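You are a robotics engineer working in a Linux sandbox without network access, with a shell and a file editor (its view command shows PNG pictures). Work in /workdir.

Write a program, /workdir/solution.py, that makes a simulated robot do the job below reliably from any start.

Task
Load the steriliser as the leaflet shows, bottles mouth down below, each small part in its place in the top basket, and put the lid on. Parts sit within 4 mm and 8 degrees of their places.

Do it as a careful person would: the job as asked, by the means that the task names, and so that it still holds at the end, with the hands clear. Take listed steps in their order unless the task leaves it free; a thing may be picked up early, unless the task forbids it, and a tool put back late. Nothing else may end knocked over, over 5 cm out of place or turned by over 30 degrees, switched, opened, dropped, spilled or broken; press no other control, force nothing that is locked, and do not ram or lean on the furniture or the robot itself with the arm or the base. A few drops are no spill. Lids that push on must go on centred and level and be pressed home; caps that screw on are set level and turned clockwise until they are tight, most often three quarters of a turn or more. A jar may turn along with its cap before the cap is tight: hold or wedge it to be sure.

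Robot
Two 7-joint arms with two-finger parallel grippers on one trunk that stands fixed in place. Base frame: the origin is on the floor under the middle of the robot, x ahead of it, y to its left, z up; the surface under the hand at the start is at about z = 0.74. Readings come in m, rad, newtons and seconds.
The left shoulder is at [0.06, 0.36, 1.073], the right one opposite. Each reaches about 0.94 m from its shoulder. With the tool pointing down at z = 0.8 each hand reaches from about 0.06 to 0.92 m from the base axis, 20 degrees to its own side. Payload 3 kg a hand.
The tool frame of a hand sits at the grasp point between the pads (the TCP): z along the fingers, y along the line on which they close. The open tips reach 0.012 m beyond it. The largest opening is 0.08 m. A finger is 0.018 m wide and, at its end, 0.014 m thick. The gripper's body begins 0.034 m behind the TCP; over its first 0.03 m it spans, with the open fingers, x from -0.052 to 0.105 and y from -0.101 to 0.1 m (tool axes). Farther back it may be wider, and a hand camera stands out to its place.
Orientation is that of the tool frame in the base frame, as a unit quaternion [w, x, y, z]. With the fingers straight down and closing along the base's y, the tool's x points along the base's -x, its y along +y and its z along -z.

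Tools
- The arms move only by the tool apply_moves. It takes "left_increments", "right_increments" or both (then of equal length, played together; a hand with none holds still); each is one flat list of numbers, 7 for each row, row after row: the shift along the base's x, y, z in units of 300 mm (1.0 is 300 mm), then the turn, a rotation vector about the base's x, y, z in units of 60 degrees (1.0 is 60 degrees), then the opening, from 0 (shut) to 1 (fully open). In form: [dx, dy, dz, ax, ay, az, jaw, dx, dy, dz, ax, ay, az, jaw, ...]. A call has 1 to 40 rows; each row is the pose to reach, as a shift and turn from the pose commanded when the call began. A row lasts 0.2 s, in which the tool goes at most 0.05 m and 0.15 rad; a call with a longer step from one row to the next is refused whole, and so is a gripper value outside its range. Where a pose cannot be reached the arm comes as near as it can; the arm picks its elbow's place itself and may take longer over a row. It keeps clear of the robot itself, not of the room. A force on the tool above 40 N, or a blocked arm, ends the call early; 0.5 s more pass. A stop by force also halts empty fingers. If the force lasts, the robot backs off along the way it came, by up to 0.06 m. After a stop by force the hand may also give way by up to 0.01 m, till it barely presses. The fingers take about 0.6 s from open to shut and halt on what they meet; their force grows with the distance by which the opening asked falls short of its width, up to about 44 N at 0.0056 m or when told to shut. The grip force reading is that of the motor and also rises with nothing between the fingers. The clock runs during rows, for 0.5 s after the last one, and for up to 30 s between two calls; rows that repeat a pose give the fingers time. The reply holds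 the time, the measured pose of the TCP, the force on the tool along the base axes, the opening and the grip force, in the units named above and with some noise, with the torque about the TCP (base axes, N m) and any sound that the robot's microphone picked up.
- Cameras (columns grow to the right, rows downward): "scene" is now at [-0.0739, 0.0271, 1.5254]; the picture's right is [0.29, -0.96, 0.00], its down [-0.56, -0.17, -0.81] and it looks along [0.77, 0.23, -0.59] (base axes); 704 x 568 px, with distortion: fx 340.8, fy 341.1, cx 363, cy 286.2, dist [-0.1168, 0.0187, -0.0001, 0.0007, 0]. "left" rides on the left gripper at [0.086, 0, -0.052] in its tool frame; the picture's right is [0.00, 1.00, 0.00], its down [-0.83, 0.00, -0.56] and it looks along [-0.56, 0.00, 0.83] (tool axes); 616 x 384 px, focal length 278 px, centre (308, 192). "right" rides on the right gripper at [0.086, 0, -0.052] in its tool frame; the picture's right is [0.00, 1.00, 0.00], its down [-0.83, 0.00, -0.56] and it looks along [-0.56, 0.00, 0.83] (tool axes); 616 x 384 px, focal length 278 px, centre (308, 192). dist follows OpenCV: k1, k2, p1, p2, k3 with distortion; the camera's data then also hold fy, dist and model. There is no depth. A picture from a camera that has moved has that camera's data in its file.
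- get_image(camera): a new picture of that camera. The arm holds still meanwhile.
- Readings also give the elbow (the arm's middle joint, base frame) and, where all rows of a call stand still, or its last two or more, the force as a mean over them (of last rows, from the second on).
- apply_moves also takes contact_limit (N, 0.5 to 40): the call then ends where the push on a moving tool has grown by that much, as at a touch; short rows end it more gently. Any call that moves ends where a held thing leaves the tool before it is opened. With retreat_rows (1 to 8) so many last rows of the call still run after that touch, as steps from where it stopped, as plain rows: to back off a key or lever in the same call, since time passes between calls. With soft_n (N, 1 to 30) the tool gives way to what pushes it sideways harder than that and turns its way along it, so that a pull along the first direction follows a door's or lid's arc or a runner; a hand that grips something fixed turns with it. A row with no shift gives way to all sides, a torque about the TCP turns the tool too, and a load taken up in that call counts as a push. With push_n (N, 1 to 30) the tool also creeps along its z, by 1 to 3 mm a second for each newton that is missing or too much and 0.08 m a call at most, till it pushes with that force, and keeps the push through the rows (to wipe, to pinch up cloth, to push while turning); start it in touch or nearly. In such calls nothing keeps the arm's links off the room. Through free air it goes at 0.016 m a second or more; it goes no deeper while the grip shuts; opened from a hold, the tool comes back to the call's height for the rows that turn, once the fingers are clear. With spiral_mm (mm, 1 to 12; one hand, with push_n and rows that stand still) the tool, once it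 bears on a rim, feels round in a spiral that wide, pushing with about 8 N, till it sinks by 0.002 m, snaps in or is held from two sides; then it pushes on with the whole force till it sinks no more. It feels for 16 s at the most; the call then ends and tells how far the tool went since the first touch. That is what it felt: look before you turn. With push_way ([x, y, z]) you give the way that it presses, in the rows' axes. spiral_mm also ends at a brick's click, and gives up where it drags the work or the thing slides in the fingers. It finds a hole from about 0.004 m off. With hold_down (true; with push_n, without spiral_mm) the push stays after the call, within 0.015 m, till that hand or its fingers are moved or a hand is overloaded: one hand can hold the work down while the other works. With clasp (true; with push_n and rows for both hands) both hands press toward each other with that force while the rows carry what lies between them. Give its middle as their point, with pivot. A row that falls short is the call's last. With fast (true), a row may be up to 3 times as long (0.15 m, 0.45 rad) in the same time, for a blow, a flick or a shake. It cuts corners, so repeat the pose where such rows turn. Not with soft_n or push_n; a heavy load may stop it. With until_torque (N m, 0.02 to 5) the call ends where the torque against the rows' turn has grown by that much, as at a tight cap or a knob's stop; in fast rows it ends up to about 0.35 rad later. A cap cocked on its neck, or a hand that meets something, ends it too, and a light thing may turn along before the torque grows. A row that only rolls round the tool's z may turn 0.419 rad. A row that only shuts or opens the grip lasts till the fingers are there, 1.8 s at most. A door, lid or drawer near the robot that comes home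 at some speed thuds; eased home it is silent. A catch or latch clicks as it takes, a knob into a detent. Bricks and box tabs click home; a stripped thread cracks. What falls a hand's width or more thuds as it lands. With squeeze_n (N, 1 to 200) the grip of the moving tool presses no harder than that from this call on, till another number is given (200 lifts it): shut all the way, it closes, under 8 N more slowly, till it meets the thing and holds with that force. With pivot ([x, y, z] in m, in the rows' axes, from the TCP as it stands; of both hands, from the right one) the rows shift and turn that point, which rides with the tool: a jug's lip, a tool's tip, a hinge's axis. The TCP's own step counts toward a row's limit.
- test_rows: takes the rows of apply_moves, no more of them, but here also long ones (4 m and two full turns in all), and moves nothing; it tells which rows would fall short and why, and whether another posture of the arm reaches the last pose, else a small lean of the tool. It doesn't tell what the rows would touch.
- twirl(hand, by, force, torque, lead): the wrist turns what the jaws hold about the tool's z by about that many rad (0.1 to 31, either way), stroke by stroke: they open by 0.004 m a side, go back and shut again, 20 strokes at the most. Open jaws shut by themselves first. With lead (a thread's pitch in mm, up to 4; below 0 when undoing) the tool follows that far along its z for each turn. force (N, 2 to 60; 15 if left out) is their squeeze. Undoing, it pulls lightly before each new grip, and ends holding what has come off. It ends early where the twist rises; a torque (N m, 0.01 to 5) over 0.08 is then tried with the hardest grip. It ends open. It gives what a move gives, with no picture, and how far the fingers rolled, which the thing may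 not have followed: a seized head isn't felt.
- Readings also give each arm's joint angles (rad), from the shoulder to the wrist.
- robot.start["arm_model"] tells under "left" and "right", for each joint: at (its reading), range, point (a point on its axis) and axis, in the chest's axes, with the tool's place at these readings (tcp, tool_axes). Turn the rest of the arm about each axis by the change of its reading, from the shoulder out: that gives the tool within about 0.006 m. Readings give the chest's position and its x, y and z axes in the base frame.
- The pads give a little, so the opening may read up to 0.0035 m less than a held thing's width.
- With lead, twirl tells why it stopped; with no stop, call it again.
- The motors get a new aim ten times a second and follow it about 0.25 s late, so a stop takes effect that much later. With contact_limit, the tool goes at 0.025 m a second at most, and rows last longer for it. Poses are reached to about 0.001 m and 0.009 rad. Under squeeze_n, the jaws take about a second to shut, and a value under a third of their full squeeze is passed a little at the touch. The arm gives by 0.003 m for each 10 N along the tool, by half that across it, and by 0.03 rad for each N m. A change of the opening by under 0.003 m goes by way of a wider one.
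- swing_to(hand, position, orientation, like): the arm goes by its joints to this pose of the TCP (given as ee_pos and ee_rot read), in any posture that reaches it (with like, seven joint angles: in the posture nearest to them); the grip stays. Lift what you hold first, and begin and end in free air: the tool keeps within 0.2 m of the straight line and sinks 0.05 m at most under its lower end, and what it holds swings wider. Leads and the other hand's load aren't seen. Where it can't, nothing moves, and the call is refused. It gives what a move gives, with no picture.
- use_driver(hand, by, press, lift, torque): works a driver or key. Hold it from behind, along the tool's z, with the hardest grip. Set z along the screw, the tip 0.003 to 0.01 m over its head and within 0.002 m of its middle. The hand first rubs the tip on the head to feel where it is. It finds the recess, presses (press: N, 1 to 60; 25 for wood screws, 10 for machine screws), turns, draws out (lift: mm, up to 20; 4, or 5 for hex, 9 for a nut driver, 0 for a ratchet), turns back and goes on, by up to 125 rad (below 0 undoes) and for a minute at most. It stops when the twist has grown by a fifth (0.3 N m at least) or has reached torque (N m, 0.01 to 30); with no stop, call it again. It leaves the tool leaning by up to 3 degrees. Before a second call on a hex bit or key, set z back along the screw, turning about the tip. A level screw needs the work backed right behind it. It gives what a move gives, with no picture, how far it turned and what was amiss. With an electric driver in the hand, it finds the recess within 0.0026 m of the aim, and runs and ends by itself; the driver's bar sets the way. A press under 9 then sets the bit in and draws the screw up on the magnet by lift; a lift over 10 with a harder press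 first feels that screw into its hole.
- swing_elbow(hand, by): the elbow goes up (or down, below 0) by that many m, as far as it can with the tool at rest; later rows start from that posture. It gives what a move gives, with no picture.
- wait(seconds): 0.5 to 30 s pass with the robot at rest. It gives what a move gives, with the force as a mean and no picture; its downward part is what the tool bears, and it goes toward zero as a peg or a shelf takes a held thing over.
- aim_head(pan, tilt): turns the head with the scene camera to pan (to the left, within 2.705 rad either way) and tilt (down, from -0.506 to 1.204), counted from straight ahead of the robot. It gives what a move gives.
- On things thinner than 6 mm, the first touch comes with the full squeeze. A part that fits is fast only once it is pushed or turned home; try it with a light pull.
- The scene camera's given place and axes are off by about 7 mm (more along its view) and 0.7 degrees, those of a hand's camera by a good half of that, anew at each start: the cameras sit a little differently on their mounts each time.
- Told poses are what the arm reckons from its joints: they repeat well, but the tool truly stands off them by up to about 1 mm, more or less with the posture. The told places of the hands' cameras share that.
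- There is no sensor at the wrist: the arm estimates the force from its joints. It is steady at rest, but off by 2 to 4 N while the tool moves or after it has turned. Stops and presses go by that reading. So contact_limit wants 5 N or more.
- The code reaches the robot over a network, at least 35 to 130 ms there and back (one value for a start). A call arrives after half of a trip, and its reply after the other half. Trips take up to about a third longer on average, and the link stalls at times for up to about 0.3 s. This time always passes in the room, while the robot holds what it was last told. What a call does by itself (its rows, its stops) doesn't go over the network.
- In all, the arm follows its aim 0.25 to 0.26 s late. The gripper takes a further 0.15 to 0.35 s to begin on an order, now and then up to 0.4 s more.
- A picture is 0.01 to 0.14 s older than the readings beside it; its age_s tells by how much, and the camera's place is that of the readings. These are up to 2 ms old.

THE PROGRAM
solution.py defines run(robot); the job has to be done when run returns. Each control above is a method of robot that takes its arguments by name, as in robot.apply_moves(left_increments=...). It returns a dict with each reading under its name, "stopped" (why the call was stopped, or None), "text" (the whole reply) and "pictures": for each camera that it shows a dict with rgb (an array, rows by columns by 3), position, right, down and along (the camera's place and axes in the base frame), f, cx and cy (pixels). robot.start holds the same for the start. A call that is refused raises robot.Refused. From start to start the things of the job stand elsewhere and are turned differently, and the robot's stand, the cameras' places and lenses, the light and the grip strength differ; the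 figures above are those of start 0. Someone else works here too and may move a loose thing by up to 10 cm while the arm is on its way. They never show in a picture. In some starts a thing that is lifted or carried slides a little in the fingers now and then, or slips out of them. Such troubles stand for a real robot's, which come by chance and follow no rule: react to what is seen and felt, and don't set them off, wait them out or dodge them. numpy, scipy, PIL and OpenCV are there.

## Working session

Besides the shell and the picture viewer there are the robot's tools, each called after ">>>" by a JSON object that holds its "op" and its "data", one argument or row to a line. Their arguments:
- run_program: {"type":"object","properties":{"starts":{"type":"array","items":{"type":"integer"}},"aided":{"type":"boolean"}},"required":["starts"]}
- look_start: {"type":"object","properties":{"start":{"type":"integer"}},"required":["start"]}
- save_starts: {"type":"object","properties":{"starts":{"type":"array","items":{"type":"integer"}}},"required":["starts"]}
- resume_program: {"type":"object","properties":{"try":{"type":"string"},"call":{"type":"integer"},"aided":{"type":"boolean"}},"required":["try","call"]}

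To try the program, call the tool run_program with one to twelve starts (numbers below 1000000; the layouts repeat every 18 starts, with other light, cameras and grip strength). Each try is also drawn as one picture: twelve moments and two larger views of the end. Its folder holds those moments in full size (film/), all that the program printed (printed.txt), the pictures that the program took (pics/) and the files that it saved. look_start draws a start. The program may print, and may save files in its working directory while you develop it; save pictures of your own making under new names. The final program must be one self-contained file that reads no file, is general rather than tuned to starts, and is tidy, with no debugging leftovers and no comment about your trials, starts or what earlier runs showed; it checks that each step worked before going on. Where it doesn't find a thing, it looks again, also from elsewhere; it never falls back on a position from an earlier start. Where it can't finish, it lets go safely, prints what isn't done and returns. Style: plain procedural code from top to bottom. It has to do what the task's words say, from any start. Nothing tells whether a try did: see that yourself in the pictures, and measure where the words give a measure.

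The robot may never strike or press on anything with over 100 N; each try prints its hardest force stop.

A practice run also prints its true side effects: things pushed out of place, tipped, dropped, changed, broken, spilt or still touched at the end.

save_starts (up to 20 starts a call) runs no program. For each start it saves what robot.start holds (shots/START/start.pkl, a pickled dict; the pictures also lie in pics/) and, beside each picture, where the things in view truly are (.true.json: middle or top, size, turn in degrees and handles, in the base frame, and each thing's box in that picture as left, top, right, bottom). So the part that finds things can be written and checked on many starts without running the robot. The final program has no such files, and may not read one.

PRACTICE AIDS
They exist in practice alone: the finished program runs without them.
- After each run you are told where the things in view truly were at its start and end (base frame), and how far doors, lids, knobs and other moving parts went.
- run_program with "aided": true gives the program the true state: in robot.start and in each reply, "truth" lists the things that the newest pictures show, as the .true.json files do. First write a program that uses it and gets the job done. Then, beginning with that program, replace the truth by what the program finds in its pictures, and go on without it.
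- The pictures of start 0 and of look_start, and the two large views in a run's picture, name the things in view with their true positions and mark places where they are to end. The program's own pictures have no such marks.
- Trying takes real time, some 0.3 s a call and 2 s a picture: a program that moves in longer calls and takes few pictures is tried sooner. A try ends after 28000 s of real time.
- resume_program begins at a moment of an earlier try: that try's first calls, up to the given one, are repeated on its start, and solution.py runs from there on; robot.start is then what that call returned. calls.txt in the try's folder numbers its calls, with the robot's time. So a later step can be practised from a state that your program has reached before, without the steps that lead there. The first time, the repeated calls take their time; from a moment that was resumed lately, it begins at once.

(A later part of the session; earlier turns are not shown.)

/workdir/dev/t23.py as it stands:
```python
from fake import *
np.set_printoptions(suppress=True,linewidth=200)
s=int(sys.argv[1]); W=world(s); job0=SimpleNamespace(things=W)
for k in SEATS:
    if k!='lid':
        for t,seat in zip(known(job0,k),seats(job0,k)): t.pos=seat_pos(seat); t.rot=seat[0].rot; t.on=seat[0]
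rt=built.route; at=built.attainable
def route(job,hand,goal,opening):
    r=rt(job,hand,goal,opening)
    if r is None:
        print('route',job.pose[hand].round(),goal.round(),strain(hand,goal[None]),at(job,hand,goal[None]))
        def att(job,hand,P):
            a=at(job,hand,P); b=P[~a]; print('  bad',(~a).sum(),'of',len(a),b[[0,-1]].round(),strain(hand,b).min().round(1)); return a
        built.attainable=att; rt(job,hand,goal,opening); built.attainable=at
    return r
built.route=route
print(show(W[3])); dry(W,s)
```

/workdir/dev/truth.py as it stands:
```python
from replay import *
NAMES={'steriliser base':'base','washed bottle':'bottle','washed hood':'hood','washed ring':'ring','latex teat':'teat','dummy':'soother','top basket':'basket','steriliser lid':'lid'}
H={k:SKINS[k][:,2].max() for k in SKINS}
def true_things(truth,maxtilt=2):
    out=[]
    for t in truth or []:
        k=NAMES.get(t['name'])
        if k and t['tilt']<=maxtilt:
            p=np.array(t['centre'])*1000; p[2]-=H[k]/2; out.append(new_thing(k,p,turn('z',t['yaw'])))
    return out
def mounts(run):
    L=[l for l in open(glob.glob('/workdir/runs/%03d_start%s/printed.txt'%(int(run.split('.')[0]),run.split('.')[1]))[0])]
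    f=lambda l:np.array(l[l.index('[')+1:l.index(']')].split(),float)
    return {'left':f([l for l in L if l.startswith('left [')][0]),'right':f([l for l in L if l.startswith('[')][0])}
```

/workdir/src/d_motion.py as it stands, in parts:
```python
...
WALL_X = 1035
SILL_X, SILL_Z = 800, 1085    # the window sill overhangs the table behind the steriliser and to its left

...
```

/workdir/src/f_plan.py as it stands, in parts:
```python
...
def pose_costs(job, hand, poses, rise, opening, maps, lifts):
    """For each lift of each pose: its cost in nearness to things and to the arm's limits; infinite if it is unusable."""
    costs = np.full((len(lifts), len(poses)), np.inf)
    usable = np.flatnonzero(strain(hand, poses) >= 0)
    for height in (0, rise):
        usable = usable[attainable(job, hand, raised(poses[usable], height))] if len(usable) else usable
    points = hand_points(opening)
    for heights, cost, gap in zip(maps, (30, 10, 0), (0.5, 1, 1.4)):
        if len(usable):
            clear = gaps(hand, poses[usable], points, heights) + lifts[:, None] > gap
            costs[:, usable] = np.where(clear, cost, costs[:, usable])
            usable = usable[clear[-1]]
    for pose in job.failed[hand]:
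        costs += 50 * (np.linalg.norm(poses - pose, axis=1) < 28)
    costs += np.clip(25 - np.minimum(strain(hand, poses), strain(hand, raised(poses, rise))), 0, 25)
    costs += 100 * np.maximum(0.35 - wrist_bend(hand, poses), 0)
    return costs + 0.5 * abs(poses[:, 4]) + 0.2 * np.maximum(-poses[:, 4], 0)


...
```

```bash
cd /workdir && python3 - <<'E'
import re
p='src/f_plan.py'; s=open(p).read()
s=s.replace("    for height in (0, rise):\n","    for height in (0, rise + 12):\n")
open(p,'w').write(s)
p='src/d_motion.py'; s=open(p).read()
s=s.replace("SILL_X, SILL_Z = 800, 1085","SILL_X, SILL_Z = 800, 1090")
open(p,'w').write(s)
p='src/c_vision.py'; s=open(p).read()
s=s.replace("SILL_X, SILL_Z = 800, 1085","SILL_X, SILL_Z = 800, 1090")
open(p,'w').write(s)
E
grep -n "SILL_Z =" src/*.py; ./build.sh; cd dev; (for s in 0 1 2 3 4 5 6 7 8; do python3 t23.py $s; done > /tmp/a.txt 2>&1 & sleep 1; for s in 9 10 11 12 13 14 15 16 17; do python3 t23.py $s; done > /tmp/b.txt 2>&1; wait; cat /tmp/a.txt /tmp/b.txt | grep -v "^The ster")
```

```text
src/d_motion.py:6:SILL_X, SILL_Z = 800, 1090    # the window sill overhangs the table behind the steriliser and to its left
1502 ../solution.py
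lid [903.5 538.  740. ] yaw -100.00 tilt 0.0
0 rows 414 calls 26 cpu 5 liL 62 t42+0/35
lid [895.2 520.3 740. ] yaw -99.83 tilt 0.0
1 rows 416 calls 26 cpu 5 liL 57 t42+0/35
lid [903.5 548.  740. ] yaw -100.00 tilt 0.0
2 rows 408 calls 26 cpu 6 liL 75 t42+0/40
lid [916.1 451.3 740. ] yaw -95.57 tilt 0.0
3 rows 413 calls 26 cpu 4 liL 69 t42+0/35
lid [889.6 493.9 740. ] yaw -88.96 tilt 0.0
4 rows 409 calls 26 cpu 4 liL 66 t42+0/45
lid [903.5 501.  740. ] yaw -100.00 tilt 0.0
5 rows 414 calls 26 cpu 6 liL 63 t42+0/35
lid [901.6 495.9 740. ] yaw -95.84 tilt 0.0
6 rows 411 calls 26 cpu 5 liL 60 t42+0/35
lid [903.5 487.  740. ] yaw -100.00 tilt 0.0
7 rows 414 calls 26 cpu 6 liL 63 t42+0/40
lid [886.7 477.8 740. ] yaw -72.90 tilt 0.0
8 rows 414 calls 26 cpu 5 liL 70 t42+0/30
lid [883.3 461.6 740. ] yaw -100.53 tilt 0.0
9 rows 410 calls 26 cpu 5 liL 50 t42+0/30
lid [926.9 517.6 740. ] yaw -87.13 tilt 0.0
10 rows 412 calls 26 cpu 5 liL 109 t42+0/45
lid [934.5 518.1 740. ] yaw -104.46 tilt 0.0
11 rows 413 calls 26 cpu 5 liL 109 t42+0/40
lid [903.5 517.  740. ] yaw -100.00 tilt 0.0
12 rows 412 calls 26 cpu 4 liL 59 t42+0/35
lid [903.5 525.  740. ] yaw -100.00 tilt 0.0
13 rows 416 calls 26 cpu 4 liL 77 t42+0/45
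lid [903.5 454.  740. ] yaw -100.00 tilt 0.0
14 rows 416 calls 26 cpu 6 liL 62 t42+0/35
lid [903.5 349.  740. ] yaw -100.00 tilt 0.0
15 rows 462 calls 28 cpu 5 liL 56 t42+0/40
lid [903.5 443.  740. ] yaw -100.00 tilt 0.0
16 rows 415 calls 26 cpu 6 liL 61 t42+0/35
lid [903.5 452.  740. ] yaw -100.00 tilt 0.0
17 rows 417 calls 26 cpu 5 liL 61 t42+0/35
```

>>> {"op": "run_program", "data": {
  "starts": [17,3,4,5,8],
  "aided": true
}}

```text
start 17: the program ran to its end; ended at 601 s after 258 calls; force stops 0; side effects: none; picture: runs/015_start17/film.png
truly, at the start (base frame, m): steriliser base middle [0.684, 0.027, 0.818], turned -82.0 degrees; washed bottle middle [0.863, -0.255, 0.794], turned -89.0 degrees; washed hood middle [0.799, -0.256, 0.765], turned -89.0 degrees; washed ring middle [0.735, -0.258, 0.754], turned -89.0 degrees; latex teat middle [0.671, -0.259, 0.763], turned -89.0 degrees; washed bottle middle [0.864, -0.327, 0.794], turned -89.0 degrees; washed hood middle [0.8, -0.328, 0.765], turned -89.0 degrees; washed ring middle [0.736, -0.33, 0.754], turned -89.0 degrees; latex teat middle [0.672, -0.331, 0.763], turned -89.0 degrees; washed bottle middle [0.866, -0.399, 0.794], turned -89.0 degrees; washed hood middle [0.802, -0.4, 0.765], turned -89.0 degrees; washed ring middle [0.738, -0.402, 0.754], turned -89.0 degrees; latex teat middle [0.674, -0.403, 0.763], turned -89.0 degrees; washed bottle middle [0.868, -0.471, 0.794], turned -89.0 degrees; washed hood middle [0.804, -0.472, 0.765], turned -89.0 degrees; washed ring middle [0.74, -0.474, 0.754], turned -89.0 degrees
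truly, at the end (base frame, m): steriliser base middle [0.684, 0.027, 0.818], turned -82.0 degrees; washed bottle middle [0.735, -0.039, 0.836], turned -92.0 degrees; washed hood middle [0.755, -0.068, 0.915], turned -73.0 degrees; washed ring middle [0.692, -0.025, 0.904], turned -91.0 degrees; latex teat middle [0.638, -0.033, 0.913], turned -81.0 degrees; washed hood middle [0.613, 0.122, 0.915], turned -101.0 degrees; washed ring middle [0.677, 0.078, 0.904], turned -71.0 degrees; latex teat middle [0.623, 0.069, 0.913], turned -101.0 degrees; washed hood middle [0.644, -0.085, 0.915], turned -91.0 degrees; washed ring middle [0.741, 0.035, 0.904], turned -82.0 degrees; latex teat middle [0.749, -0.017, 0.913], turned -92.0 degrees; washed bottle middle [0.655, -0.05, 0.836], turned -84.0 degrees; washed hood middle [0.724, 0.137, 0.915], turned -92.0 degrees; washed ring middle [0.63, 0.019, 0.904], turned -104.0 degrees; latex teat middle [0.733, 0.087, 0.913], turned -102.0 degrees; dummy middle [0.669, 0.129, 0.916], turned -82.0 degrees

start 3: the program ran to its end; ended at 605 s after 257 calls; force stops 0; side effects: none; picture: runs/015_start3/film.png
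truly, at the start (base frame, m): steriliser base middle [0.617, 0.031, 0.818], turned -87.0 degrees; washed bottle middle [0.828, -0.212, 0.794], turned -90.0 degrees; washed hood middle [0.764, -0.212, 0.765], turned -90.0 degrees; washed ring middle [0.7, -0.212, 0.754], turned -90.0 degrees; latex teat middle [0.636, -0.212, 0.763], turned -90.0 degrees; washed bottle middle [0.828, -0.284, 0.794], turned -90.0 degrees; washed hood middle [0.764, -0.284, 0.765], turned -90.0 degrees; washed ring middle [0.7, -0.284, 0.754], turned -90.0 degrees; latex teat middle [0.636, -0.284, 0.763], turned -90.0 degrees; washed bottle middle [0.828, -0.356, 0.794], turned -90.0 degrees; washed hood middle [0.764, -0.356, 0.765], turned -90.0 degrees; washed ring middle [0.7, -0.356, 0.754], turned -90.0 degrees; latex teat middle [0.636, -0.356, 0.763], turned -90.0 degrees; washed bottle middle [0.828, -0.428, 0.794], turned -90.0 degrees; washed hood middle [0.764, -0.428, 0.765], turned -90.0 degrees; washed ring middle [0.7, -0.428, 0.754], turned -90.0 degrees
truly, at the end (base frame, m): steriliser base middle [0.617, 0.031, 0.818], turned -87.0 degrees; washed bottle middle [0.581, -0.043, 0.836], turned -97.0 degrees; washed hood middle [0.555, 0.132, 0.915], turned -87.0 degrees; washed ring middle [0.56, 0.028, 0.904], turned -57.0 degrees; latex teat middle [0.558, 0.081, 0.913], turned -87.0 degrees; washed bottle middle [0.66, -0.039, 0.836], turned -87.0 degrees; washed hood middle [0.566, -0.077, 0.915], turned -98.0 degrees; washed ring middle [0.614, 0.083, 0.904], turned -76.0 degrees; latex teat middle [0.564, -0.023, 0.913], turned -98.0 degrees; washed hood middle [0.679, -0.07, 0.915], turned -84.0 degrees; washed ring middle [0.674, 0.034, 0.904],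 turned -87.0 degrees; latex teat middle [0.675, -0.018, 0.913], turned -87.0 degrees; washed hood middle [0.668, 0.137, 0.915], turned -87.0 degrees; washed ring middle [0.619, -0.021, 0.904], turned -87.0 degrees; latex teat middle [0.671, 0.086, 0.913], turned -97.0 degrees; dummy middle [0.612, 0.135, 0.916], turned -87.0 degrees

start 4: the program ran to its end; ended at 581 s after 257 calls; force stops 0; side effects: none; picture: runs/015_start4/film.png
truly, at the start (base frame, m): steriliser base middle [0.634, 0.019, 0.818], turned -107.0 degrees; washed bottle middle [0.828, -0.212, 0.794], turned -90.0 degrees; washed hood middle [0.764, -0.212, 0.765], turned -90.0 degrees; washed ring middle [0.7, -0.212, 0.754], turned -90.0 degrees; latex teat middle [0.636, -0.212, 0.763], turned -90.0 degrees; washed bottle middle [0.828, -0.284, 0.794], turned -90.0 degrees; washed hood middle [0.764, -0.284, 0.765], turned -90.0 degrees; washed ring middle [0.7, -0.284, 0.754], turned -90.0 degrees; latex teat middle [0.636, -0.284, 0.763], turned -90.0 degrees; washed bottle middle [0.828, -0.356, 0.794], turned -90.0 degrees; washed hood middle [0.764, -0.356, 0.765], turned -90.0 degrees; washed ring middle [0.7, -0.356, 0.754], turned -90.0 degrees; latex teat middle [0.636, -0.356, 0.763], turned -90.0 degrees; washed bottle middle [0.828, -0.428, 0.794], turned -90.0 degrees; washed hood middle [0.764, -0.428, 0.765], turned -90.0 degrees; washed ring middle [0.7, -0.428, 0.754], turned -90.0 degrees
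truly, at the end (base frame, m): steriliser base middle [0.634, 0.019, 0.818], turned -107.0 degrees; washed bottle middle [0.573, -0.039, 0.836], turned -96.0 degrees; washed hood middle [0.549, -0.066, 0.915], turned -67.0 degrees; washed ring middle [0.619, -0.031, 0.904], turned -87.0 degrees; latex teat middle [0.672, -0.047, 0.913], turned -87.0 degrees; washed bottle middle [0.651, -0.061, 0.836], turned -107.0 degrees; washed hood middle [0.609, 0.134, 0.915], turned -87.0 degrees; washed ring middle [0.688, 0.002, 0.904], turned -96.0 degrees; latex teat middle [0.565, -0.015, 0.913], turned -93.0 degrees; washed hood middle [0.657, -0.098, 0.915], turned -87.0 degrees; washed ring middle [0.649, 0.069, 0.904], turned -87.0 degrees; latex teat middle [0.703, 0.052, 0.913], turned -101.0 degrees; washed bottle middle [0.616, 0.099, 0.836], turned -86.0 degrees; washed hood middle [0.716, 0.101, 0.915], turned -97.0 degrees; washed ring middle [0.58, 0.034, 0.904], turned -127.0 degrees; latex teat middle [0.595, 0.085, 0.913], turned -77.0 degrees

start 5: the program ran to its end; ended at 653 s after 279 calls; force stops 0; side effects: none; picture: runs/015_start5/film.png
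truly, at the start (base frame, m): steriliser base middle [0.661, 0.076, 0.818], turned -99.0 degrees; washed bottle middle [0.858, -0.162, 0.794], turned -91.0 degrees; washed hood middle [0.794, -0.161, 0.765], turned -91.0 degrees; washed ring middle [0.73, -0.159, 0.754], turned -91.0 degrees; latex teat middle [0.666, -0.158, 0.763], turned -91.0 degrees; washed bottle middle [0.857, -0.234, 0.794], turned -91.0 degrees; washed hood middle [0.793, -0.233, 0.765], turned -91.0 degrees; washed ring middle [0.729, -0.231, 0.754], turned -91.0 degrees; latex teat middle [0.665, -0.23, 0.763], turned -91.0 degrees; washed bottle middle [0.855, -0.306, 0.794], turned -91.0 degrees; washed hood middle [0.791, -0.304, 0.765], turned -91.0 degrees; washed ring middle [0.727, -0.303, 0.754], turned -91.0 degrees; latex teat middle [0.663, -0.302, 0.763], turned -91.0 degrees; washed bottle middle [0.854, -0.378, 0.794], turned -91.0 degrees; washed hood middle [0.79, -0.376, 0.765], turned -91.0 degrees; washed ring middle [0.726, -0.375, 0.754], turned -91.0 degrees
truly, at the end (base frame, m): steriliser base middle [0.661, 0.076, 0.818], turned -99.0 degrees; washed bottle middle [0.61, 0.011, 0.836], turned -109.0 degrees; washed hood middle [0.623, 0.188, 0.915], turned -60.0 degrees; washed ring middle [0.606, 0.085, 0.904], turned -80.0 degrees; latex teat middle [0.599, 0.034, 0.913], turned -110.0 degrees; washed bottle middle [0.689, -0.002, 0.836], turned -89.0 degrees; washed hood middle [0.733, 0.169, 0.915], turned -2.0 degrees; washed ring middle [0.67, 0.127, 0.904], turned -79.0 degrees; latex teat middle [0.724, 0.118, 0.913], turned -4.0 degrees; washed hood middle [0.591, -0.018, 0.915], turned -90.0 degrees; washed ring middle [0.718, 0.067, 0.904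], turned -89.0 degrees; latex teat middle [0.709, 0.015, 0.913], turned -90.0 degrees; washed hood middle [0.699, -0.035, 0.915], turned -86.0 degrees; washed ring middle [0.654, 0.025, 0.904], turned -89.0 degrees; latex teat middle [0.614, 0.137, 0.913], turned -90.0 degrees; dummy middle [0.645, -0.027, 0.916], turned -99.0 degrees

start 8: the program ran to its end; ended at 621 s after 266 calls; force stops 0; side effects: none; picture: runs/015_start8/film.png
truly, at the start (base frame, m): steriliser base middle [0.627, 0.048, 0.818], turned -111.0 degrees; washed bottle middle [0.828, -0.212, 0.794], turned -90.0 degrees; washed hood middle [0.764, -0.212, 0.765], turned -90.0 degrees; washed ring middle [0.7, -0.212, 0.754], turned -90.0 degrees; latex teat middle [0.636, -0.212, 0.763], turned -90.0 degrees; washed bottle middle [0.828, -0.284, 0.794], turned -90.0 degrees; washed hood middle [0.764, -0.284, 0.765], turned -90.0 degrees; washed ring middle [0.7, -0.284, 0.754], turned -90.0 degrees; latex teat middle [0.636, -0.284, 0.763], turned -90.0 degrees; washed bottle middle [0.828, -0.356, 0.794], turned -90.0 degrees; washed hood middle [0.764, -0.356, 0.765], turned -90.0 degrees; washed ring middle [0.7, -0.356, 0.754], turned -90.0 degrees; latex teat middle [0.636, -0.356, 0.763], turned -90.0 degrees; washed bottle middle [0.828, -0.428, 0.794], turned -90.0 degrees; washed hood middle [0.764, -0.428, 0.765], turned -90.0 degrees; washed ring middle [0.7, -0.428, 0.754], turned -90.0 degrees
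truly, at the end (base frame, m): steriliser base middle [0.627, 0.048, 0.818], turned -111.0 degrees; washed bottle middle [0.564, -0.005, 0.836], turned -91.0 degrees; washed hood middle [0.718, 0.125, 0.915], turned -91.0 degrees; washed ring middle [0.609, -0.001, 0.904], turned -111.0 degrees; latex teat middle [0.594, 0.116, 0.913], turned -91.0 degrees; washed bottle middle [0.639, -0.034, 0.836], turned -91.0 degrees; washed hood middle [0.538, -0.03, 0.915], turned -101.0 degrees; washed ring middle [0.68, 0.028, 0.904], turned -91.0 degrees; latex teat middle [0.661, -0.021, 0.913], turned -91.0 degrees; washed hood middle [0.643, -0.069, 0.915], turned -81.0 degrees; washed ring middle [0.647, 0.097, 0.904], turned -95.0 degrees; latex teat middle [0.558, 0.019, 0.913], turned -91.0 degrees; washed hood middle [0.611, 0.164, 0.915], turned -106.0 degrees; washed ring middle [0.574, 0.068, 0.904], turned -81.0 degrees; latex teat middle [0.699, 0.076, 0.913], turned -101.0 degrees; dummy middle [0.591, -0.05, 0.916], turned -111.0 degrees
```

```bash
cd /workdir/dev && python3 odd.py 15
```

```text
== 015_start17
calls 258 time [601.4] cpu 58
  TRUE bo 0.5/0/0 0.4/0/0 0.6/0/0 1.4/0/0 | ba ? | ri 0.5/1/0 0.9/1/0 1.5/1/0 1.6/1/0 | te 2.4/1/0 ? 2.3/1/0 2.3/1/0 | so ? ? | ho 1.1/0/0 1.3/0/0 1.6/0/0 1.1/0/0 | li ?
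== 015_start3
lid left [916. 450. 740.] lean 0 [0. 0.] cost 68 tip 42+0 yaw -170 tilt 35 w 34 cpu 0.2
   track1 lid 0.57 [-0.7  0.  -0.5] [0.  0.2 0.1]
calls 257 time [604.9] cpu 61
  TRUE bo 1.3/0/0 1.5/0/0 0.2/0/0 0.7/0/0 | ba ? | ri 0.3/1/0 0.7/1/0 1.1/1/0 1.1/1/0 | te 1.1/1/0 ? 0.9/1/0 0.6/1/0 | so ? ? | ho 0.6/0/0 0.9/0/0 1.3/0/0 0.6/0/0 | li ?
== 015_start4
bottle right [ 828. -212.  744.] lean 0 [ 72. -40.] cost 8 tip 75+0 yaw 20 tilt -5 w 48 cpu 0.3
   in hand bottle 0.69 [-6.8 -0.5 -0.2] [ 0.1 -7.6 -0. ]
calls 257 time [581.0] cpu 59
  TRUE bo 1.0/0/0 0.9/0/0 1.9/0/0 0.6/0/0 | ba ? | ri 0.3/1/0 0.3/1/0 1.4/1/0 0.8/1/0 | te ? 0.4/1/0 0.7/1/0 0.4/1/0 | so ? ? | ho 2.0/0/0 2.2/0/0 2.2/0/0 1.2/0/0 | li ?
== 015_start5
bottle right [ 857. -161.  744.] lean 0 [ 72. -40.] cost 24 tip 75+0 yaw 20 tilt -15 w 48 cpu 0.3
   track1 bottle 0.42 UNSEEN [0. 0. 0.] [0. 0. 0.]
   track1 bottle 0.47 UNSEEN [0. 0. 0.] [0. 0. 0.]
   track1 bottle 0.43 UNSEEN [0. 0. 0.] [0. 0. 0.]
Looking again: a bottle does not show on its seat
lid left [924. 510. 740.] lean 0 [0. 0.] cost 81 tip 42+0 yaw -150 tilt 40 w 34 cpu 0.2
   in hand lid 0.55 [-4.9  0.4  3. ] [-0.4  0.4  0. ]
   in hand lid 0.59 [-2.3  0.5  5. ] [-0.4  3.7  0.4]
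   let go [-0.7 -1.1 -7.6] drop 0 yaw -149 tilt 36
calls 279 time [652.9] cpu 59
  TRUE bo 0.4/0/0 0.9/0/0 0.3/0/0 0.7/0/0 | ba ? | ri 0.9/1/0 1.2/1/0 0.4/1/0 1.7/1/0 | te ? 0.7/1/0 1.6/1/0 1.2/1/0 | so ? ? | ho 1.2/0/0 1.0/0/0 1.6/0/0 1.1/0/0 | li ?
== 015_start8
basket left [616. 399. 740.] lean 0 [0. 0.] cost 2 tip 34+0 yaw 50 tilt 0 w 21 cpu 0.5
   track1 basket 0.02 UNSEEN [0. 0. 0.] [0. 0. 0.]
Looking again: a basket is no longer where it was
   track3 basket -0.00 UNSEEN [0. 0. 0.] [0. 0. 0.]
FIND basket found 0.83 [648.7 465.6 740. ] lean 0 head -88 cpu 9
calls 266 time [620.8] cpu 72
  TRUE bo 0.7/0/0 1.4/0/0 0.2/0/0 0.6/0/0 | ba ? | ri 1.4/1/0 0.8/1/0 0.7/1/0 0.7/1/0 | te 0.9/1/0 ? 2.0/1/0 0.5/1/0 | so ? ? | ho 1.5/0/0 1.4/0/0 1.1/0/0 1.0/0/0 | li ?
```

View /workdir/runs/015_start5/film.png

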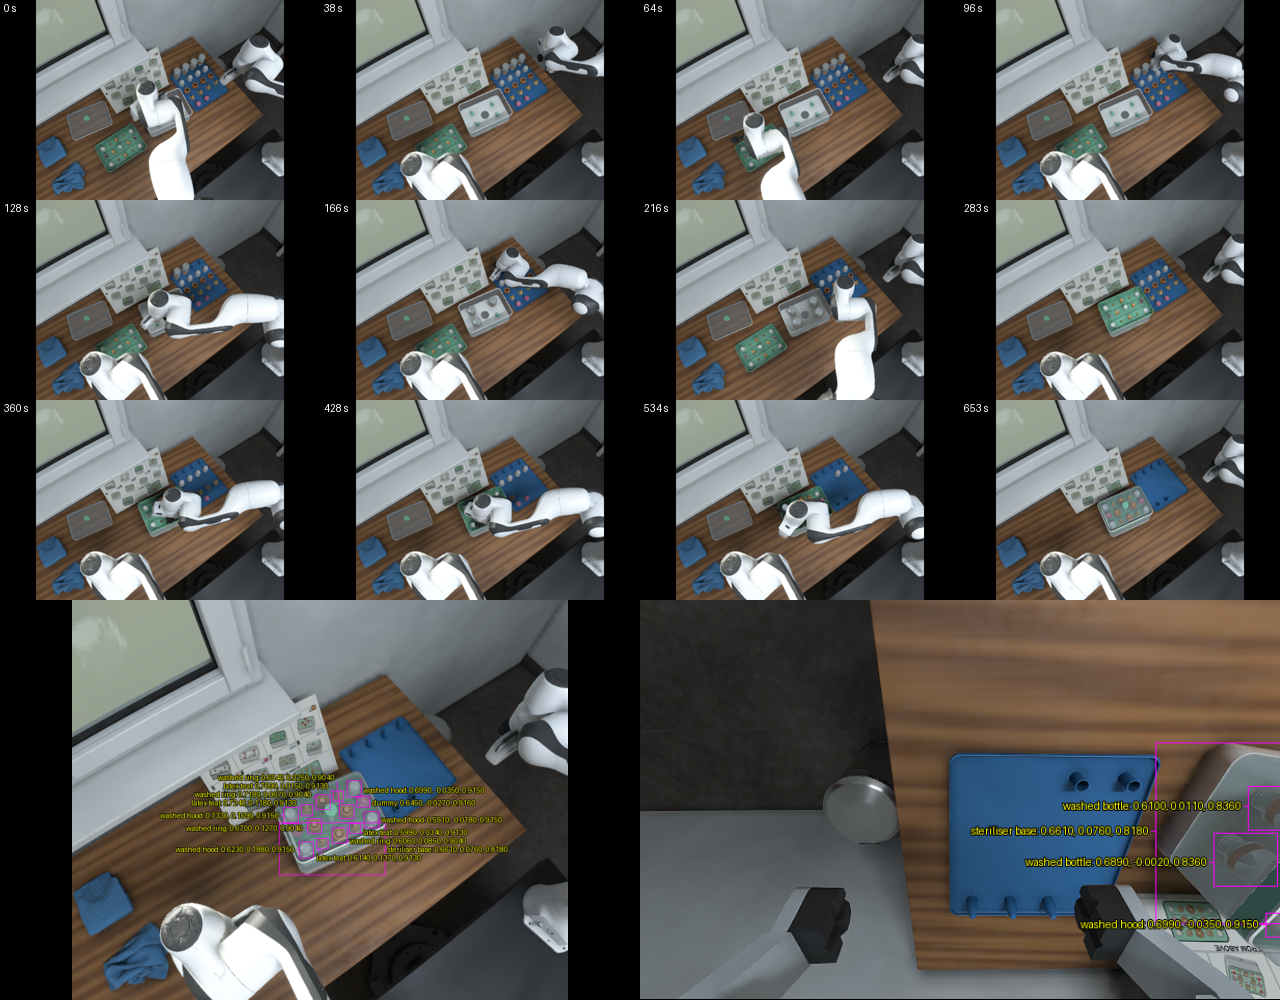

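```bash
cd /workdir && for d in runs/015_* runs/013_* runs/012_*; do echo "== $d"; awk '/^lid /{f=1} f' $d/printed.txt | grep -v "^ *$" | grep -v "track3" | cut -c1-200; done
```

```text
== runs/015_start17
lid left [940. 440. 740.] lean 0 [0. 0.] cost 83 tip 42+0 yaw -160 tilt 40 w 34 cpu 0.2
   track1 lid 0.84 [-0.9 -0.5 -0.7] [-0.  -0.2  0.6]
   in hand lid 0.83 [-0.7  0.  -0.7] [ 0.2 -0.  -0.3]
   track1 basket 0.86 [-0.5 -0.3 -0.4] [-0.  -0.1  0. ]
   let go [ 0.2 -0.8 -0.9] drop 0 yaw -153 tilt 40
   track1 lid 0.74 [-0.1  0.2 -0.5] [-0.2 -0.1 -0.1]
LOOK [684.  27. 860.] cpu 1 ba 0.7/-0.2/0.1 li 1.5/0.6/0.3 bo 0.8/0.1/0.4 bo 0.8/0.1/0.7 bo 0.3/-0.7/0.4 bo 0.7/-0.0/1.1 ri 1.3/0.3/0.5 ri 0.8/0.6/2.0 ri 0.4/0.5/1.2 ri 0.4/0.6/1.0 te 0.8/0.4/0.6 te 0
The steriliser is loaded and its lid is on.
calls 258 time [601.4] cpu 58
== runs/015_start3
lid left [916. 450. 740.] lean 0 [0. 0.] cost 68 tip 42+0 yaw -170 tilt 35 w 34 cpu 0.2
   track1 lid 0.65 [-0.4  0.3 -0.2] [0.1 0.2 0.5]
   in hand lid 0.72 [-0.1  0.1  0.4] [-0.2  0.2 -0. ]
   track1 basket 0.71 [ 0.3 -0.  -0. ] [ 0.1  0.1 -0. ]
   let go [-0.6 -1.1 -1. ] drop 0 yaw -162 tilt 35
   track1 lid 0.57 [-0.7  0.  -0.5] [0.  0.2 0.1]
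LOOK [616.  31. 860.] cpu 1 ba 1.0/0.1/0.1 li 1.3/0.0/0.1 bo 0.6/-0.2/0.4 bo 1.2/-0.4/0.2 bo 0.5/-0.3/0.6 bo 0.1/-0.5/0.4 ri 0.4/-0.1/0.8 ri 1.5/0.1/1.1 ri 1.1/0.1/1.3 ri 0.7/0.3/0.3 te 1.0/-0.1/0.1 t
The steriliser is loaded and its lid is on.
calls 257 time [604.9] cpu 61
== runs/015_start4
lid left [890. 492. 740.] lean 0 [0. 0.] cost 66 tip 42+0 yaw -120 tilt 45 w 34 cpu 0.2
   track1 lid 0.84 [-0.   2.2  0.2] [-0.1  0.1  0.1]
   in hand lid 0.75 [-0.2  0.8  0. ] [-0.1  0.1 -0.2]
   track1 basket 0.86 [-0.2 -0.1 -0.1] [0.1 0.1 0.1]
   let go [-0.3 -0.4 -1.1] drop 0 yaw -138 tilt 45
   track1 lid 0.79 [-0.2  0.1 -0. ] [-0.1  0.1 -0. ]
LOOK [634.  19. 860.] cpu 1 ba 0.7/0.1/0.2 li 0.6/-0.2/0.1 bo 0.3/-0.4/0.3 bo 0.5/0.0/0.2 bo 0.5/-0.3/0.3 bo 1.6/-0.5/0.5 ri 0.5/-0.2/0.2 ri 1.2/-0.0/0.3 ri 0.7/0.0/0.6 ri 1.4/0.0/0.8 te 0.8/-0.5/0.4 
The steriliser is loaded and its lid is on.
calls 257 time [581.0] cpu 59
== runs/015_start5
lid left [924. 510. 740.] lean 0 [0. 0.] cost 81 tip 42+0 yaw -150 tilt 40 w 34 cpu 0.2
   track1 lid 0.82 [-0.2  0.3  0. ] [0.1 0.1 0.1]
   in hand lid 0.55 [-4.9  0.4  3. ] [-0.4  0.4  0. ]
   track1 basket 0.84 [ 0.  -0.4  0.1] [ 0.  -0.   0.1]
   in hand lid 0.59 [-2.3  0.5  5. ] [-0.4  3.7  0.4]
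   track1 basket 0.84 [-0.2  0.2 -0.2] [ 0. -0. -0.]
   let go [-0.7 -1.1 -7.6] drop 0 yaw -149 tilt 36
   track1 lid 0.72 [ 1.9  1.9 -0.2] [ 0.   0.  -0.8]
LOOK [660.  76. 860.] cpu 1 ba 0.9/0.2/0.0 li 1.9/-0.3/0.2 bo 0.6/-0.5/0.6 bo 0.4/-0.0/0.2 bo 0.9/-0.0/0.4 bo 0.3/-0.3/0.2 ri 0.4/0.2/0.9 ri 0.8/0.3/1.1 ri 0.2/0.1/0.7 ri 0.9/0.1/0.7 te 1.2/-0.0/0.5 t
The steriliser is loaded and its lid is on.
calls 279 time [652.9] cpu 59
== runs/015_start8
lid left [886. 479. 740.] lean 0 [0. 0.] cost 70 tip 42+0 yaw -160 tilt 30 w 34 cpu 0.2
   track1 lid 0.79 [-0.2 -1.2 -0.2] [-0.  -0.  -0.1]
   in hand lid 0.77 [0.3 0.6 0.6] [-0.1  0.1  0.2]
   track1 basket 0.78 [-0.6 -0.6  0.2] [-0.   0.1  0. ]
   let go [ 0.4 -0.8 -0.7] drop 0 yaw -198 tilt 30
   track1 lid 0.76 [-0.8  0.5 -0.4] [-0.  -0.1  0.1]
LOOK [627.  48. 860.] cpu 1 ba 1.1/0.3/0.1 li 0.7/-0.5/0.1 bo 1.2/0.3/0.2 bo 1.4/-0.2/0.3 bo 0.7/0.1/0.1 bo 0.6/-0.7/0.4 ri 1.3/0.1/0.8 ri 0.5/0.1/1.1 ri 1.1/0.1/0.4 ri 0.5/0.3/0.3 te 0.1/0.2/0.9 te 0
The steriliser is loaded and its lid is on.
calls 266 time [620.8] cpu 72
== runs/013_start1
lid left [895. 520. 741.] lean 0 [0. 0.] cost 46 tip 42+0 yaw -150 tilt 35 w 34 cpu 0.2
   track1 lid 0.75 [-0.   0.4 -1.3] [-0.2  0.1 -0.1]
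   in hand lid 0.77 [-0.5  0.2  0.6] [-0.4  0.  -0.1]
   track1 basket 0.79 [-0.5  0.2 -0.7] [-0.2 -0.2 -0. ]
   let go [-0.  -1.2 -1.4] drop 0 yaw -139 tilt 35
   track1 lid 0.71 [-0.  -0.4 -0.2] [-0.   0.1 -0. ]
LOOK [688.  69. 860.] cpu 1 ba 0.6/-0.0/0.2 li 1.6/0.2/0.3 bo 0.8/0.0/0.5 bo 0.9/0.1/0.3 bo 0.9/-0.4/0.5 bo 1.1/-0.4/1.3 ri 1.4/0.1/0.8 ri 0.7/0.3/1.1 ri 1.3/-0.1/0.4 ri 0.9/0.1/0.8 te 0.7/-0.4/0.9 te
The steriliser is loaded and its lid is on.
Traceback (most recent call last):
  File "solution.py", line 1463, in run
    rec.aim_head(pan=2.4, tilt=0.0); rec.get_image(camera='scene')
    ~~~~~~~~~~~~^^^^^^^^^^^^^^^^^^^
  File "solution.py", line 1449, in call
    r = getattr(robot, name)(**kw)
Refused: no such method
calls 265 time [630.4] cpu 76
== runs/013_start11
lid left [934. 517. 740.] lean 0 [0. 0.] cost 74 tip 42+0 yaw -170 tilt 40 w 34 cpu 0.3
   track1 lid 0.72 [ 0.5  0.1 -0.2] [0.2 0.3 0.2]
   in hand lid 0.75 [ 0.3  0.2 -0. ] [0.1 0.  0.2]
   track1 basket 0.76 [0.1 0.2 0.1] [0.1 0.3 0.1]
   let go [ 0.2  0.1 -1.1] drop 0 yaw -172 tilt 40
   track1 lid 0.63 [-0.5  0.  -0.6] [-0.1  0.3 -0.2]
LOOK [664. 122. 860.] cpu 1 ba 0.7/0.4/0.3 li 0.8/-0.5/0.2 bo 0.4/-0.1/1.1 bo 1.3/0.0/0.8 bo 1.0/0.1/0.1 bo 0.2/-0.4/0.5 ri 0.4/0.2/1.5 ri 0.9/0.3/1.3 ri 0.2/0.1/0.2 ri 1.1/0.3/0.8 te 0.6/-0.1/0.5 te 
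The steriliser is loaded and its lid is on.
Traceback (most recent call last):
  File "solution.py", line 1463, in run
    rec.aim_head(pan=2.4, tilt=0.0); rec.get_image(camera='scene')
    ~~~~~~~~~~~~^^^^^^^^^^^^^^^^^^^
  File "solution.py", line 1449, in call
    r = getattr(robot, name)(**kw)
Refused: no such method
calls 257 time [605.2] cpu 65
== runs/013_start13
lid left [934. 519. 740.] lean 0 [0. 0.] cost 74 tip 42+0 yaw -170 tilt 40 w 34 cpu 0.3
   track1 lid 0.87 [-0.3 -0.2  0.2] [0.2 0.1 0.3]
   in hand lid 0.85 [-0.3  0.1  0.6] [0.1 0.2 0.1]
   track1 basket 0.85 [ 0.2 -0.1 -0.4] [0.1 0.1 0. ]
   let go [-0.  -1.2 -1.2] drop 0 yaw -176 tilt 40
   track1 lid 0.79 [-0.   0.5 -0.3] [0.1 0.1 0.1]
LOOK [651. 101. 860.] cpu 1 ba 1.1/0.0/0.2 li 0.4/-0.1/0.2 bo 1.3/0.6/1.0 bo 0.6/-0.7/0.5 bo 1.0/-0.9/0.5 bo 1.1/-0.5/0.6 ri 1.0/0.3/0.5 ri 0.3/0.4/0.6 ri 0.2/0.4/0.8 ri 1.1/0.4/0.7 te 0.8/-0.2/0.3 te
The steriliser is loaded and its lid is on.
Traceback (most recent call last):
  File "solution.py", line 1463, in run
    rec.aim_head(pan=2.4, tilt=0.0); rec.get_image(camera='scene')
    ~~~~~~~~~~~~^^^^^^^^^^^^^^^^^^^
  File "solution.py", line 1449, in call
    r = getattr(robot, name)(**kw)
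Refused: no such method
calls 273 time [649.8] cpu 67
== runs/013_start17
== runs/012_start10
lid left [927. 518. 740.] lean 0 [0. 0.] cost 69 tip 42+0 yaw -170 tilt 40 w 34 cpu 0.2
   track1 lid 0.81 [-0.3 -0.4 -0.1] [0.  0.2 0. ]
   in hand lid 0.81 [-0.1  0.3  0.8] [-0.2  0.2 -0. ]
   track1 basket 0.84 [ 0.  -0.3 -0. ] [0.  0.  0.1]
   let go [ 0.3 -0.4 -1.4] drop 0 yaw -183 tilt 40
   track1 lid 0.73 [-0.8  0.2 -0.4] [-0.2  0.1  0.1]
LOOK [653.  97. 860.] cpu 1 ba 0.9/0.1/0.2 li 0.2/-0.4/0.2 bo 1.6/-0.3/1.0 bo 1.6/-0.2/0.2 bo 1.0/0.1/0.6 bo 0.6/-0.3/0.3 ri 0.6/0.3/0.2 ri 0.7/0.2/0.1 ri 0.2/0.2/0.4 ri 0.5/0.3/0.4 te 0.6/0.2/0.2 te 
The steriliser is loaded and its lid is on.
Traceback (most recent call last):
  File "solution.py", line 1456, in run
    head = robot.start['head pan, tilt']; b = known(JOB, 'base')[0]
           ~~~~~~~~~~~^^^^^^^^^^^^^^^^^^
KeyError: 'head pan, tilt'
calls 257 time [619.3] cpu 61
== runs/012_start6
lid left [901. 498. 740.] lean 0 [0. 0.] cost 46 tip 42+0 yaw -150 tilt 35 w 34 cpu 0.2
   track1 lid 0.75 [-0.6 -1.1  0.3] [-0.1 -0.1 -0. ]
   in hand lid 0.79 [-0.1 -0.6 -0.4] [-0.2 -0.1 -0.3]
   track1 basket 0.83 [-0.4  0.6 -0.2] [-0.3 -0.2 -0.1]
   let go [-0.1 -0.6 -1.4] drop 0 yaw -139 tilt 35
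   track1 lid 0.72 [-0.9 -0.4 -0.5] [-0.2 -0.2 -0.1]
LOOK [656.  88. 860.] cpu 1 ba 1.0/0.2/0.3 li 1.4/-0.1/0.1 bo 0.5/-0.3/1.0 bo 0.3/-0.2/0.9 bo 0.4/-0.7/0.6 bo 1.1/-0.3/0.8 ri 1.0/-0.1/0.2 ri 0.6/0.6/2.0 ri 1.1/0.1/0.6 ri 1.3/0.1/0.3 te 0.5/0.1/1.3 t
The steriliser is loaded and its lid is on.
Traceback (most recent call last):
  File "solution.py", line 1456, in run
    head = robot.start['head pan, tilt']; b = known(JOB, 'base')[0]
           ~~~~~~~~~~~^^^^^^^^^^^^^^^^^^
KeyError: 'head pan, tilt'
calls 265 time [634.0] cpu 62
== runs/012_start7
lid left [890. 471. 740.] lean 0 [0. 0.] cost 44 tip 42+0 yaw 20 tilt -30 w 34 cpu 0.3
   track1 lid 0.51 [0.6 0.  0.3] [0.2 0.4 1.5]
   in hand lid 0.50 [-1.7  0.1  0.9] [ 0.9 -0.2  1.5]
   track1 basket 0.63 [0.8 0.2 0.5] [0.1 0.1 0. ]
   in hand lid 0.54 [-1.5 -0.2  1.4] [-0.5  2.8 -0.3]
   track1 basket 0.70 [-0.5  0.2  0.2] [-0.   0.1 -0.1]
   in hand lid 0.48 [ 5.3  0.3 -4.7] [0.5 1.2 0.3]
   track1 basket 0.70 [0.2 0.2 0.2] [-0.   0.1  0.1]
   let go [ 0.3 -0.2 -0.3] drop 0 yaw 12 tilt -34
   track1 lid 0.66 [-1.6 -0.4 -0.8] [-0.2  0.4 -0.4]
LOOK [613.  61. 860.] cpu 1 ba 0.3/1.3/0.2 li 1.3/-1.0/0.3 bo 0.4/-0.1/0.4 bo 0.2/-0.3/0.4 bo 0.2/-0.3/0.7 bo 0.7/-0.7/0.4 ri 0.9/0.1/0.9 ri 1.1/0.3/0.4 ri 1.1/0.2/0.2 ri 1.6/0.2/0.8 te 1.1/-0.2/0.2 t
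The steriliser is loaded and its lid is on.
Traceback (most recent call last):
  File "solution.py", line 1456, in run
    head = robot.start['head pan, tilt']; b = known(JOB, 'base')[0]
           ~~~~~~~~~~~^^^^^^^^^^^^^^^^^^
KeyError: 'head pan, tilt'
calls 274 time [654.5] cpu 73
== runs/012_start9
lid left [883. 462. 740.] lean 0 [0. 0.] cost 42 tip 42+0 yaw -160 tilt 30 w 34 cpu 0.3
   track1 lid 0.69 [-0.7 -0.9  0.4] [ 0.  -0.1 -0.1]
   in hand lid 0.70 [-0.2  1.1  0. ] [-0.4 -0.  -0.2]
   track1 basket 0.72 [-0.3 -0.   0.1] [-0.1 -0.1 -0. ]
   let go [ 0.1 -0.  -2. ] drop 0 yaw -143 tilt 30
   track1 lid 0.65 [-0.3 -0.5 -0.4] [-0.  -0.2  0. ]
LOOK [635.  95. 860.] cpu 1 ba 0.5/0.6/0.1 li 0.2/-0.3/0.2 bo 0.9/0.1/0.8 bo 1.1/-0.0/0.2 bo 0.8/0.2/0.6 bo 0.3/-0.4/0.3 ri 0.3/0.1/0.3 ri 0.7/0.3/1.0 ri 1.2/0.3/1.1 ri 0.8/0.2/0.7 te 0.6/0.2/0.9 te 0
The steriliser is loaded and its lid is on.
Traceback (most recent call last):
  File "solution.py", line 1456, in run
    head = robot.start['head pan, tilt']; b = known(JOB, 'base')[0]
           ~~~~~~~~~~~^^^^^^^^^^^^^^^^^^
KeyError: 'head pan, tilt'
calls 256 time [595.5] cpu 63
```

```bash
cd /workdir/dev && cat t19.py; cat t5.py; cat t6.py; python3 t5.py 15.5 262 274 left
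```

```text
"""replay RUN with its own solution and draw what each track call saw: t19.py RUN kind [first n]"""
from truth import *
import io,contextlib
def tracks(run):
    d=glob.glob('/workdir/runs/%03d_start%s'%(int(run.split('.')[0]),run.split('.')[1]))[0]
    if os.path.exists(d+'/tracks.pkl'): return pickle.load(open(d+'/tracks.pkl','rb'))
    src=open(d+'/solution.py').read().split('\ndef _watch')[0]; m=types.ModuleType('old'); exec(src,m.__dict__)
    pl=Player(run); items=[]; ph=m.photograph
    def photo(job,hand): p=ph(job,hand); p.n=pl.i; return p
    def snap(job): return [(t.kind,t.pos,t.rot,t.hand,t.lost,[u is t.on for u in job.things].index(True) if t.on else None) for t in job.things]
    def hook(name):
        inner=getattr(m,name)
        def outer(job,thing,pics,arg):
            before=snap(job); r=inner(job,thing,pics,arg)
            items.append(dict(fn=name,i=[t is thing for t in job.things].index(True),kind=thing.kind,ns=[p.n for p in pics],before=before,after=snap(job),arg=arg,r=r,tool=dict(job.tool),mount=dict(job.mount))); return r
        setattr(m,name,outer)
    for name in ('track','find_part','find_large'): hook(name)
    m.photograph=photo
    with contextlib.redirect_stdout(io.StringIO()):
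        try: m.run(pl)
        except End as e: print(e,file=sys.stderr)
    pickle.dump(items,open(d+'/tracks.pkl','wb')); return items
import os
_P={}
def scene(run,item,when='after'):
    if run not in _P: _P.clear(); _P[run]=pictures_of(run)
    job,out,get=_P[run]; job.mount=dict(item['mount']); job.tool=item['tool']; ns=[o[0] for o in out]
    job.things=[new_thing(*t[:3],lost=t[4]) for t in item[when]]
    for t,s in zip(job.things,item[when]): t.hand=s[3]; t.on=None if s[5] is None else job.things[s[5]]
    return job,job.things[item['i']],[get(ns.index(n)) for n in item['ns']]
if __name__=='__main__':
    run=sys.argv[1]; I=[i for i in tracks(run) if i['kind'] in sys.argv[2].split(',')]; ims=[]
    print([(k,i['fn'][:6],i['ns'][0]) for k,i in enumerate(I)])
    for k in sys.argv[3].split(','):
        job,t,P=scene(run,I[int(k)]); print(k,show(t),'%.2f'%evidence(job,t,P))
        ims+=[draw(job,p,[t],k=1)[::-1,::-1] for p in P]
    ims+=[ims[0]*0]*(len(ims)%2)
    cv2.imwrite('/tmp/a.png',np.vstack([np.hstack(ims[i:i+2]) for i in range(0,len(ims),2)])[...,::-1])
from replay import *
st,log=getlog(sys.argv[1]); h=sys.argv[4] if len(sys.argv)>4 else 'right'
for n in range(int(sys.argv[2])-1,int(sys.argv[3])):
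    name,kw,r=log[n]
    if h+'_ee_pos' in r:
        print(n+1,name,{k:(v if not k.endswith('increments') else (len(v)//7,round(v[-1]*80,1))) for k,v in kw.items()},r['time_s'],np.round(np.array(r[h+'_ee_pos'])*1000,1),'w',round(r[h+'_grip_width']*1000,1),'g',r[h+'_grip_force'],'F',r[h+'_wrist_force'],'T',r[h+'_wrist_torque'],r['stopped'])
    else: print(n+1,name,kw)
from replay import *
job,out,get=pictures_of(sys.argv[1])
ns=[int(a) for a in sys.argv[2].split(',')]
ims=[]
for k,o in enumerate(out):
    if o[0] in ns: ims.append(np.clip(get(k).smooth*1.2,0,255).astype(np.uint8)[::-1,::-1])
while len(ims)%2: ims.append(ims[0]*0)
cv2.imwrite('/tmp/a.png',np.vstack([np.hstack(ims[i:i+2]) for i in range(0,len(ims),2)])[...,::-1])
print([o[0] for o in out])
262 apply_moves {'left_increments': (22, 0.0)} 620.5 [ 657.2   72.8 1013.7] w 34.7 g 31.9 F [-0.1, -0.2, -1.1] T [0.01, -0.13, 0.11] None
263 get_image {'camera': 'left'}
264 apply_moves {'left_increments': (5, 0.0), 'contact_limit': 20} 624.4 [658.8  72.4 982.3] w 34.7 g 31.9 F [-0.5, -2.1, -0.1] T [0.22, -0.02, 0.19] stopped in row 5 (left hand): the force on the tool changed by as much as was asked; the commanded pose now lies on the row's line, as far along as the tool got
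265 apply_moves {'left_increments': (2, 0.0)} 625.4 [659.1  72.9 982.2] w 34.7 g 31.6 F [-0.6, -1.8, -0.2] T [0.29, -0.05, 0.2] None
266 apply_moves {'left_increments': (4, 0.0)} 626.9 [ 659.6   74.6 1019.1] w 34.7 g 31.6 F [0.3, -1.6, -1.4] T [0.2, 0.25, 0.17] None
267 apply_moves {'left_increments': (4, 0.0)} 628.3 [ 659.9   74.8 1019.5] w 34.7 g 31.7 F [0.4, 0.1, -2.6] T [-0.03, 0.31, 0.19] None
268 get_image {'camera': 'left'}
269 apply_moves {'left_increments': (5, 0.0), 'contact_limit': 20} 632.1 [660.5  75.2 976.5] w 34.7 g 31.4 F [-1.5, -2.1, 1.1] T [0.53, -0.03, 0.16] None
270 apply_moves {'left_increments': (2, 51.7)} 633.9 [660.4  75.3 976.1] w 51.7 g 0.0 F [-1.0, -0.3, -0.6] T [0.24, -0.29, -0.13] None
271 apply_moves {'left_increments': (3, 51.7)} 635.2 [661.4  76.8 998.6] w 51.7 g 0.1 F [-0.7, -0.4, 0.1] T [0.35, -0.22, -0.15] None
272 get_image {'camera': 'left'}
273 apply_moves {'left_increments': (8, 80.0)} 638.3 [ 698.2   82.6 1043.4] w 79.8 g 0.0 F [0.9, -1.9, -0.4] T [0.25, -0.16, -0.11] None
274 get_image {'camera': 'left'}
```

```bash
cd /workdir/dev && python3 t5.py 15.5 256 262 left; python3 t19.py 15.5 lid 1,2,3,4 2>&1 | tail -8
```

```text
256 get_image {'camera': 'left'}
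257 apply_moves {'left_increments': (30, 50.4)} 606.6 [690.9 387.6 935.8] w 50.0 g 0.1 F [1.0, 4.5, 2.4] T [-0.98, -0.39, -0.06] None
258 apply_moves {'left_increments': (17, 50.4)} 610.6 [920.8 507.5 831. ] w 50.0 g 0.1 F [2.5, 6.0, 1.5] T [-1.29, -0.16, -0.41] None
259 get_image {'camera': 'left'}
260 apply_moves {'left_increments': (4, 50.4), 'contact_limit': 8} 613.4 [920.9 507.3 797.6] w 50.0 g 0.0 F [-0.1, -0.9, -0.2] T [0.12, -0.02, 0.3] None
261 apply_moves {'left_increments': (2, 0.0), 'squeeze_n': 35} 615.3 [920.9 507.3 797.5] w 34.8 g 31.8 F [-1.1, -1.2, -0.3] T [0.13, -0.11, 0.27] None
262 apply_moves {'left_increments': (22, 0.0)} 620.5 [ 657.2   72.8 1013.7] w 34.7 g 31.9 F [-0.1, -0.2, -1.1] T [0.01, -0.13, 0.11] None
[(0, 'find_l', 2), (1, 'track', 259), (2, 'track', 263), (3, 'track', 268), (4, 'track', 272), (5, 'track', 274)]
1 lid [924.  509.9 740. ] yaw -99.44 tilt 0.1 0.82
2 lid [659.5  73.9 950.8] yaw -99.71 tilt 0.7 0.55
3 lid [663.3  75.7 951.3] yaw -99.56 tilt 3.8 0.59
4 lid [661.5  76.3 914. ] yaw -99.47 tilt 0.0 0.72
```

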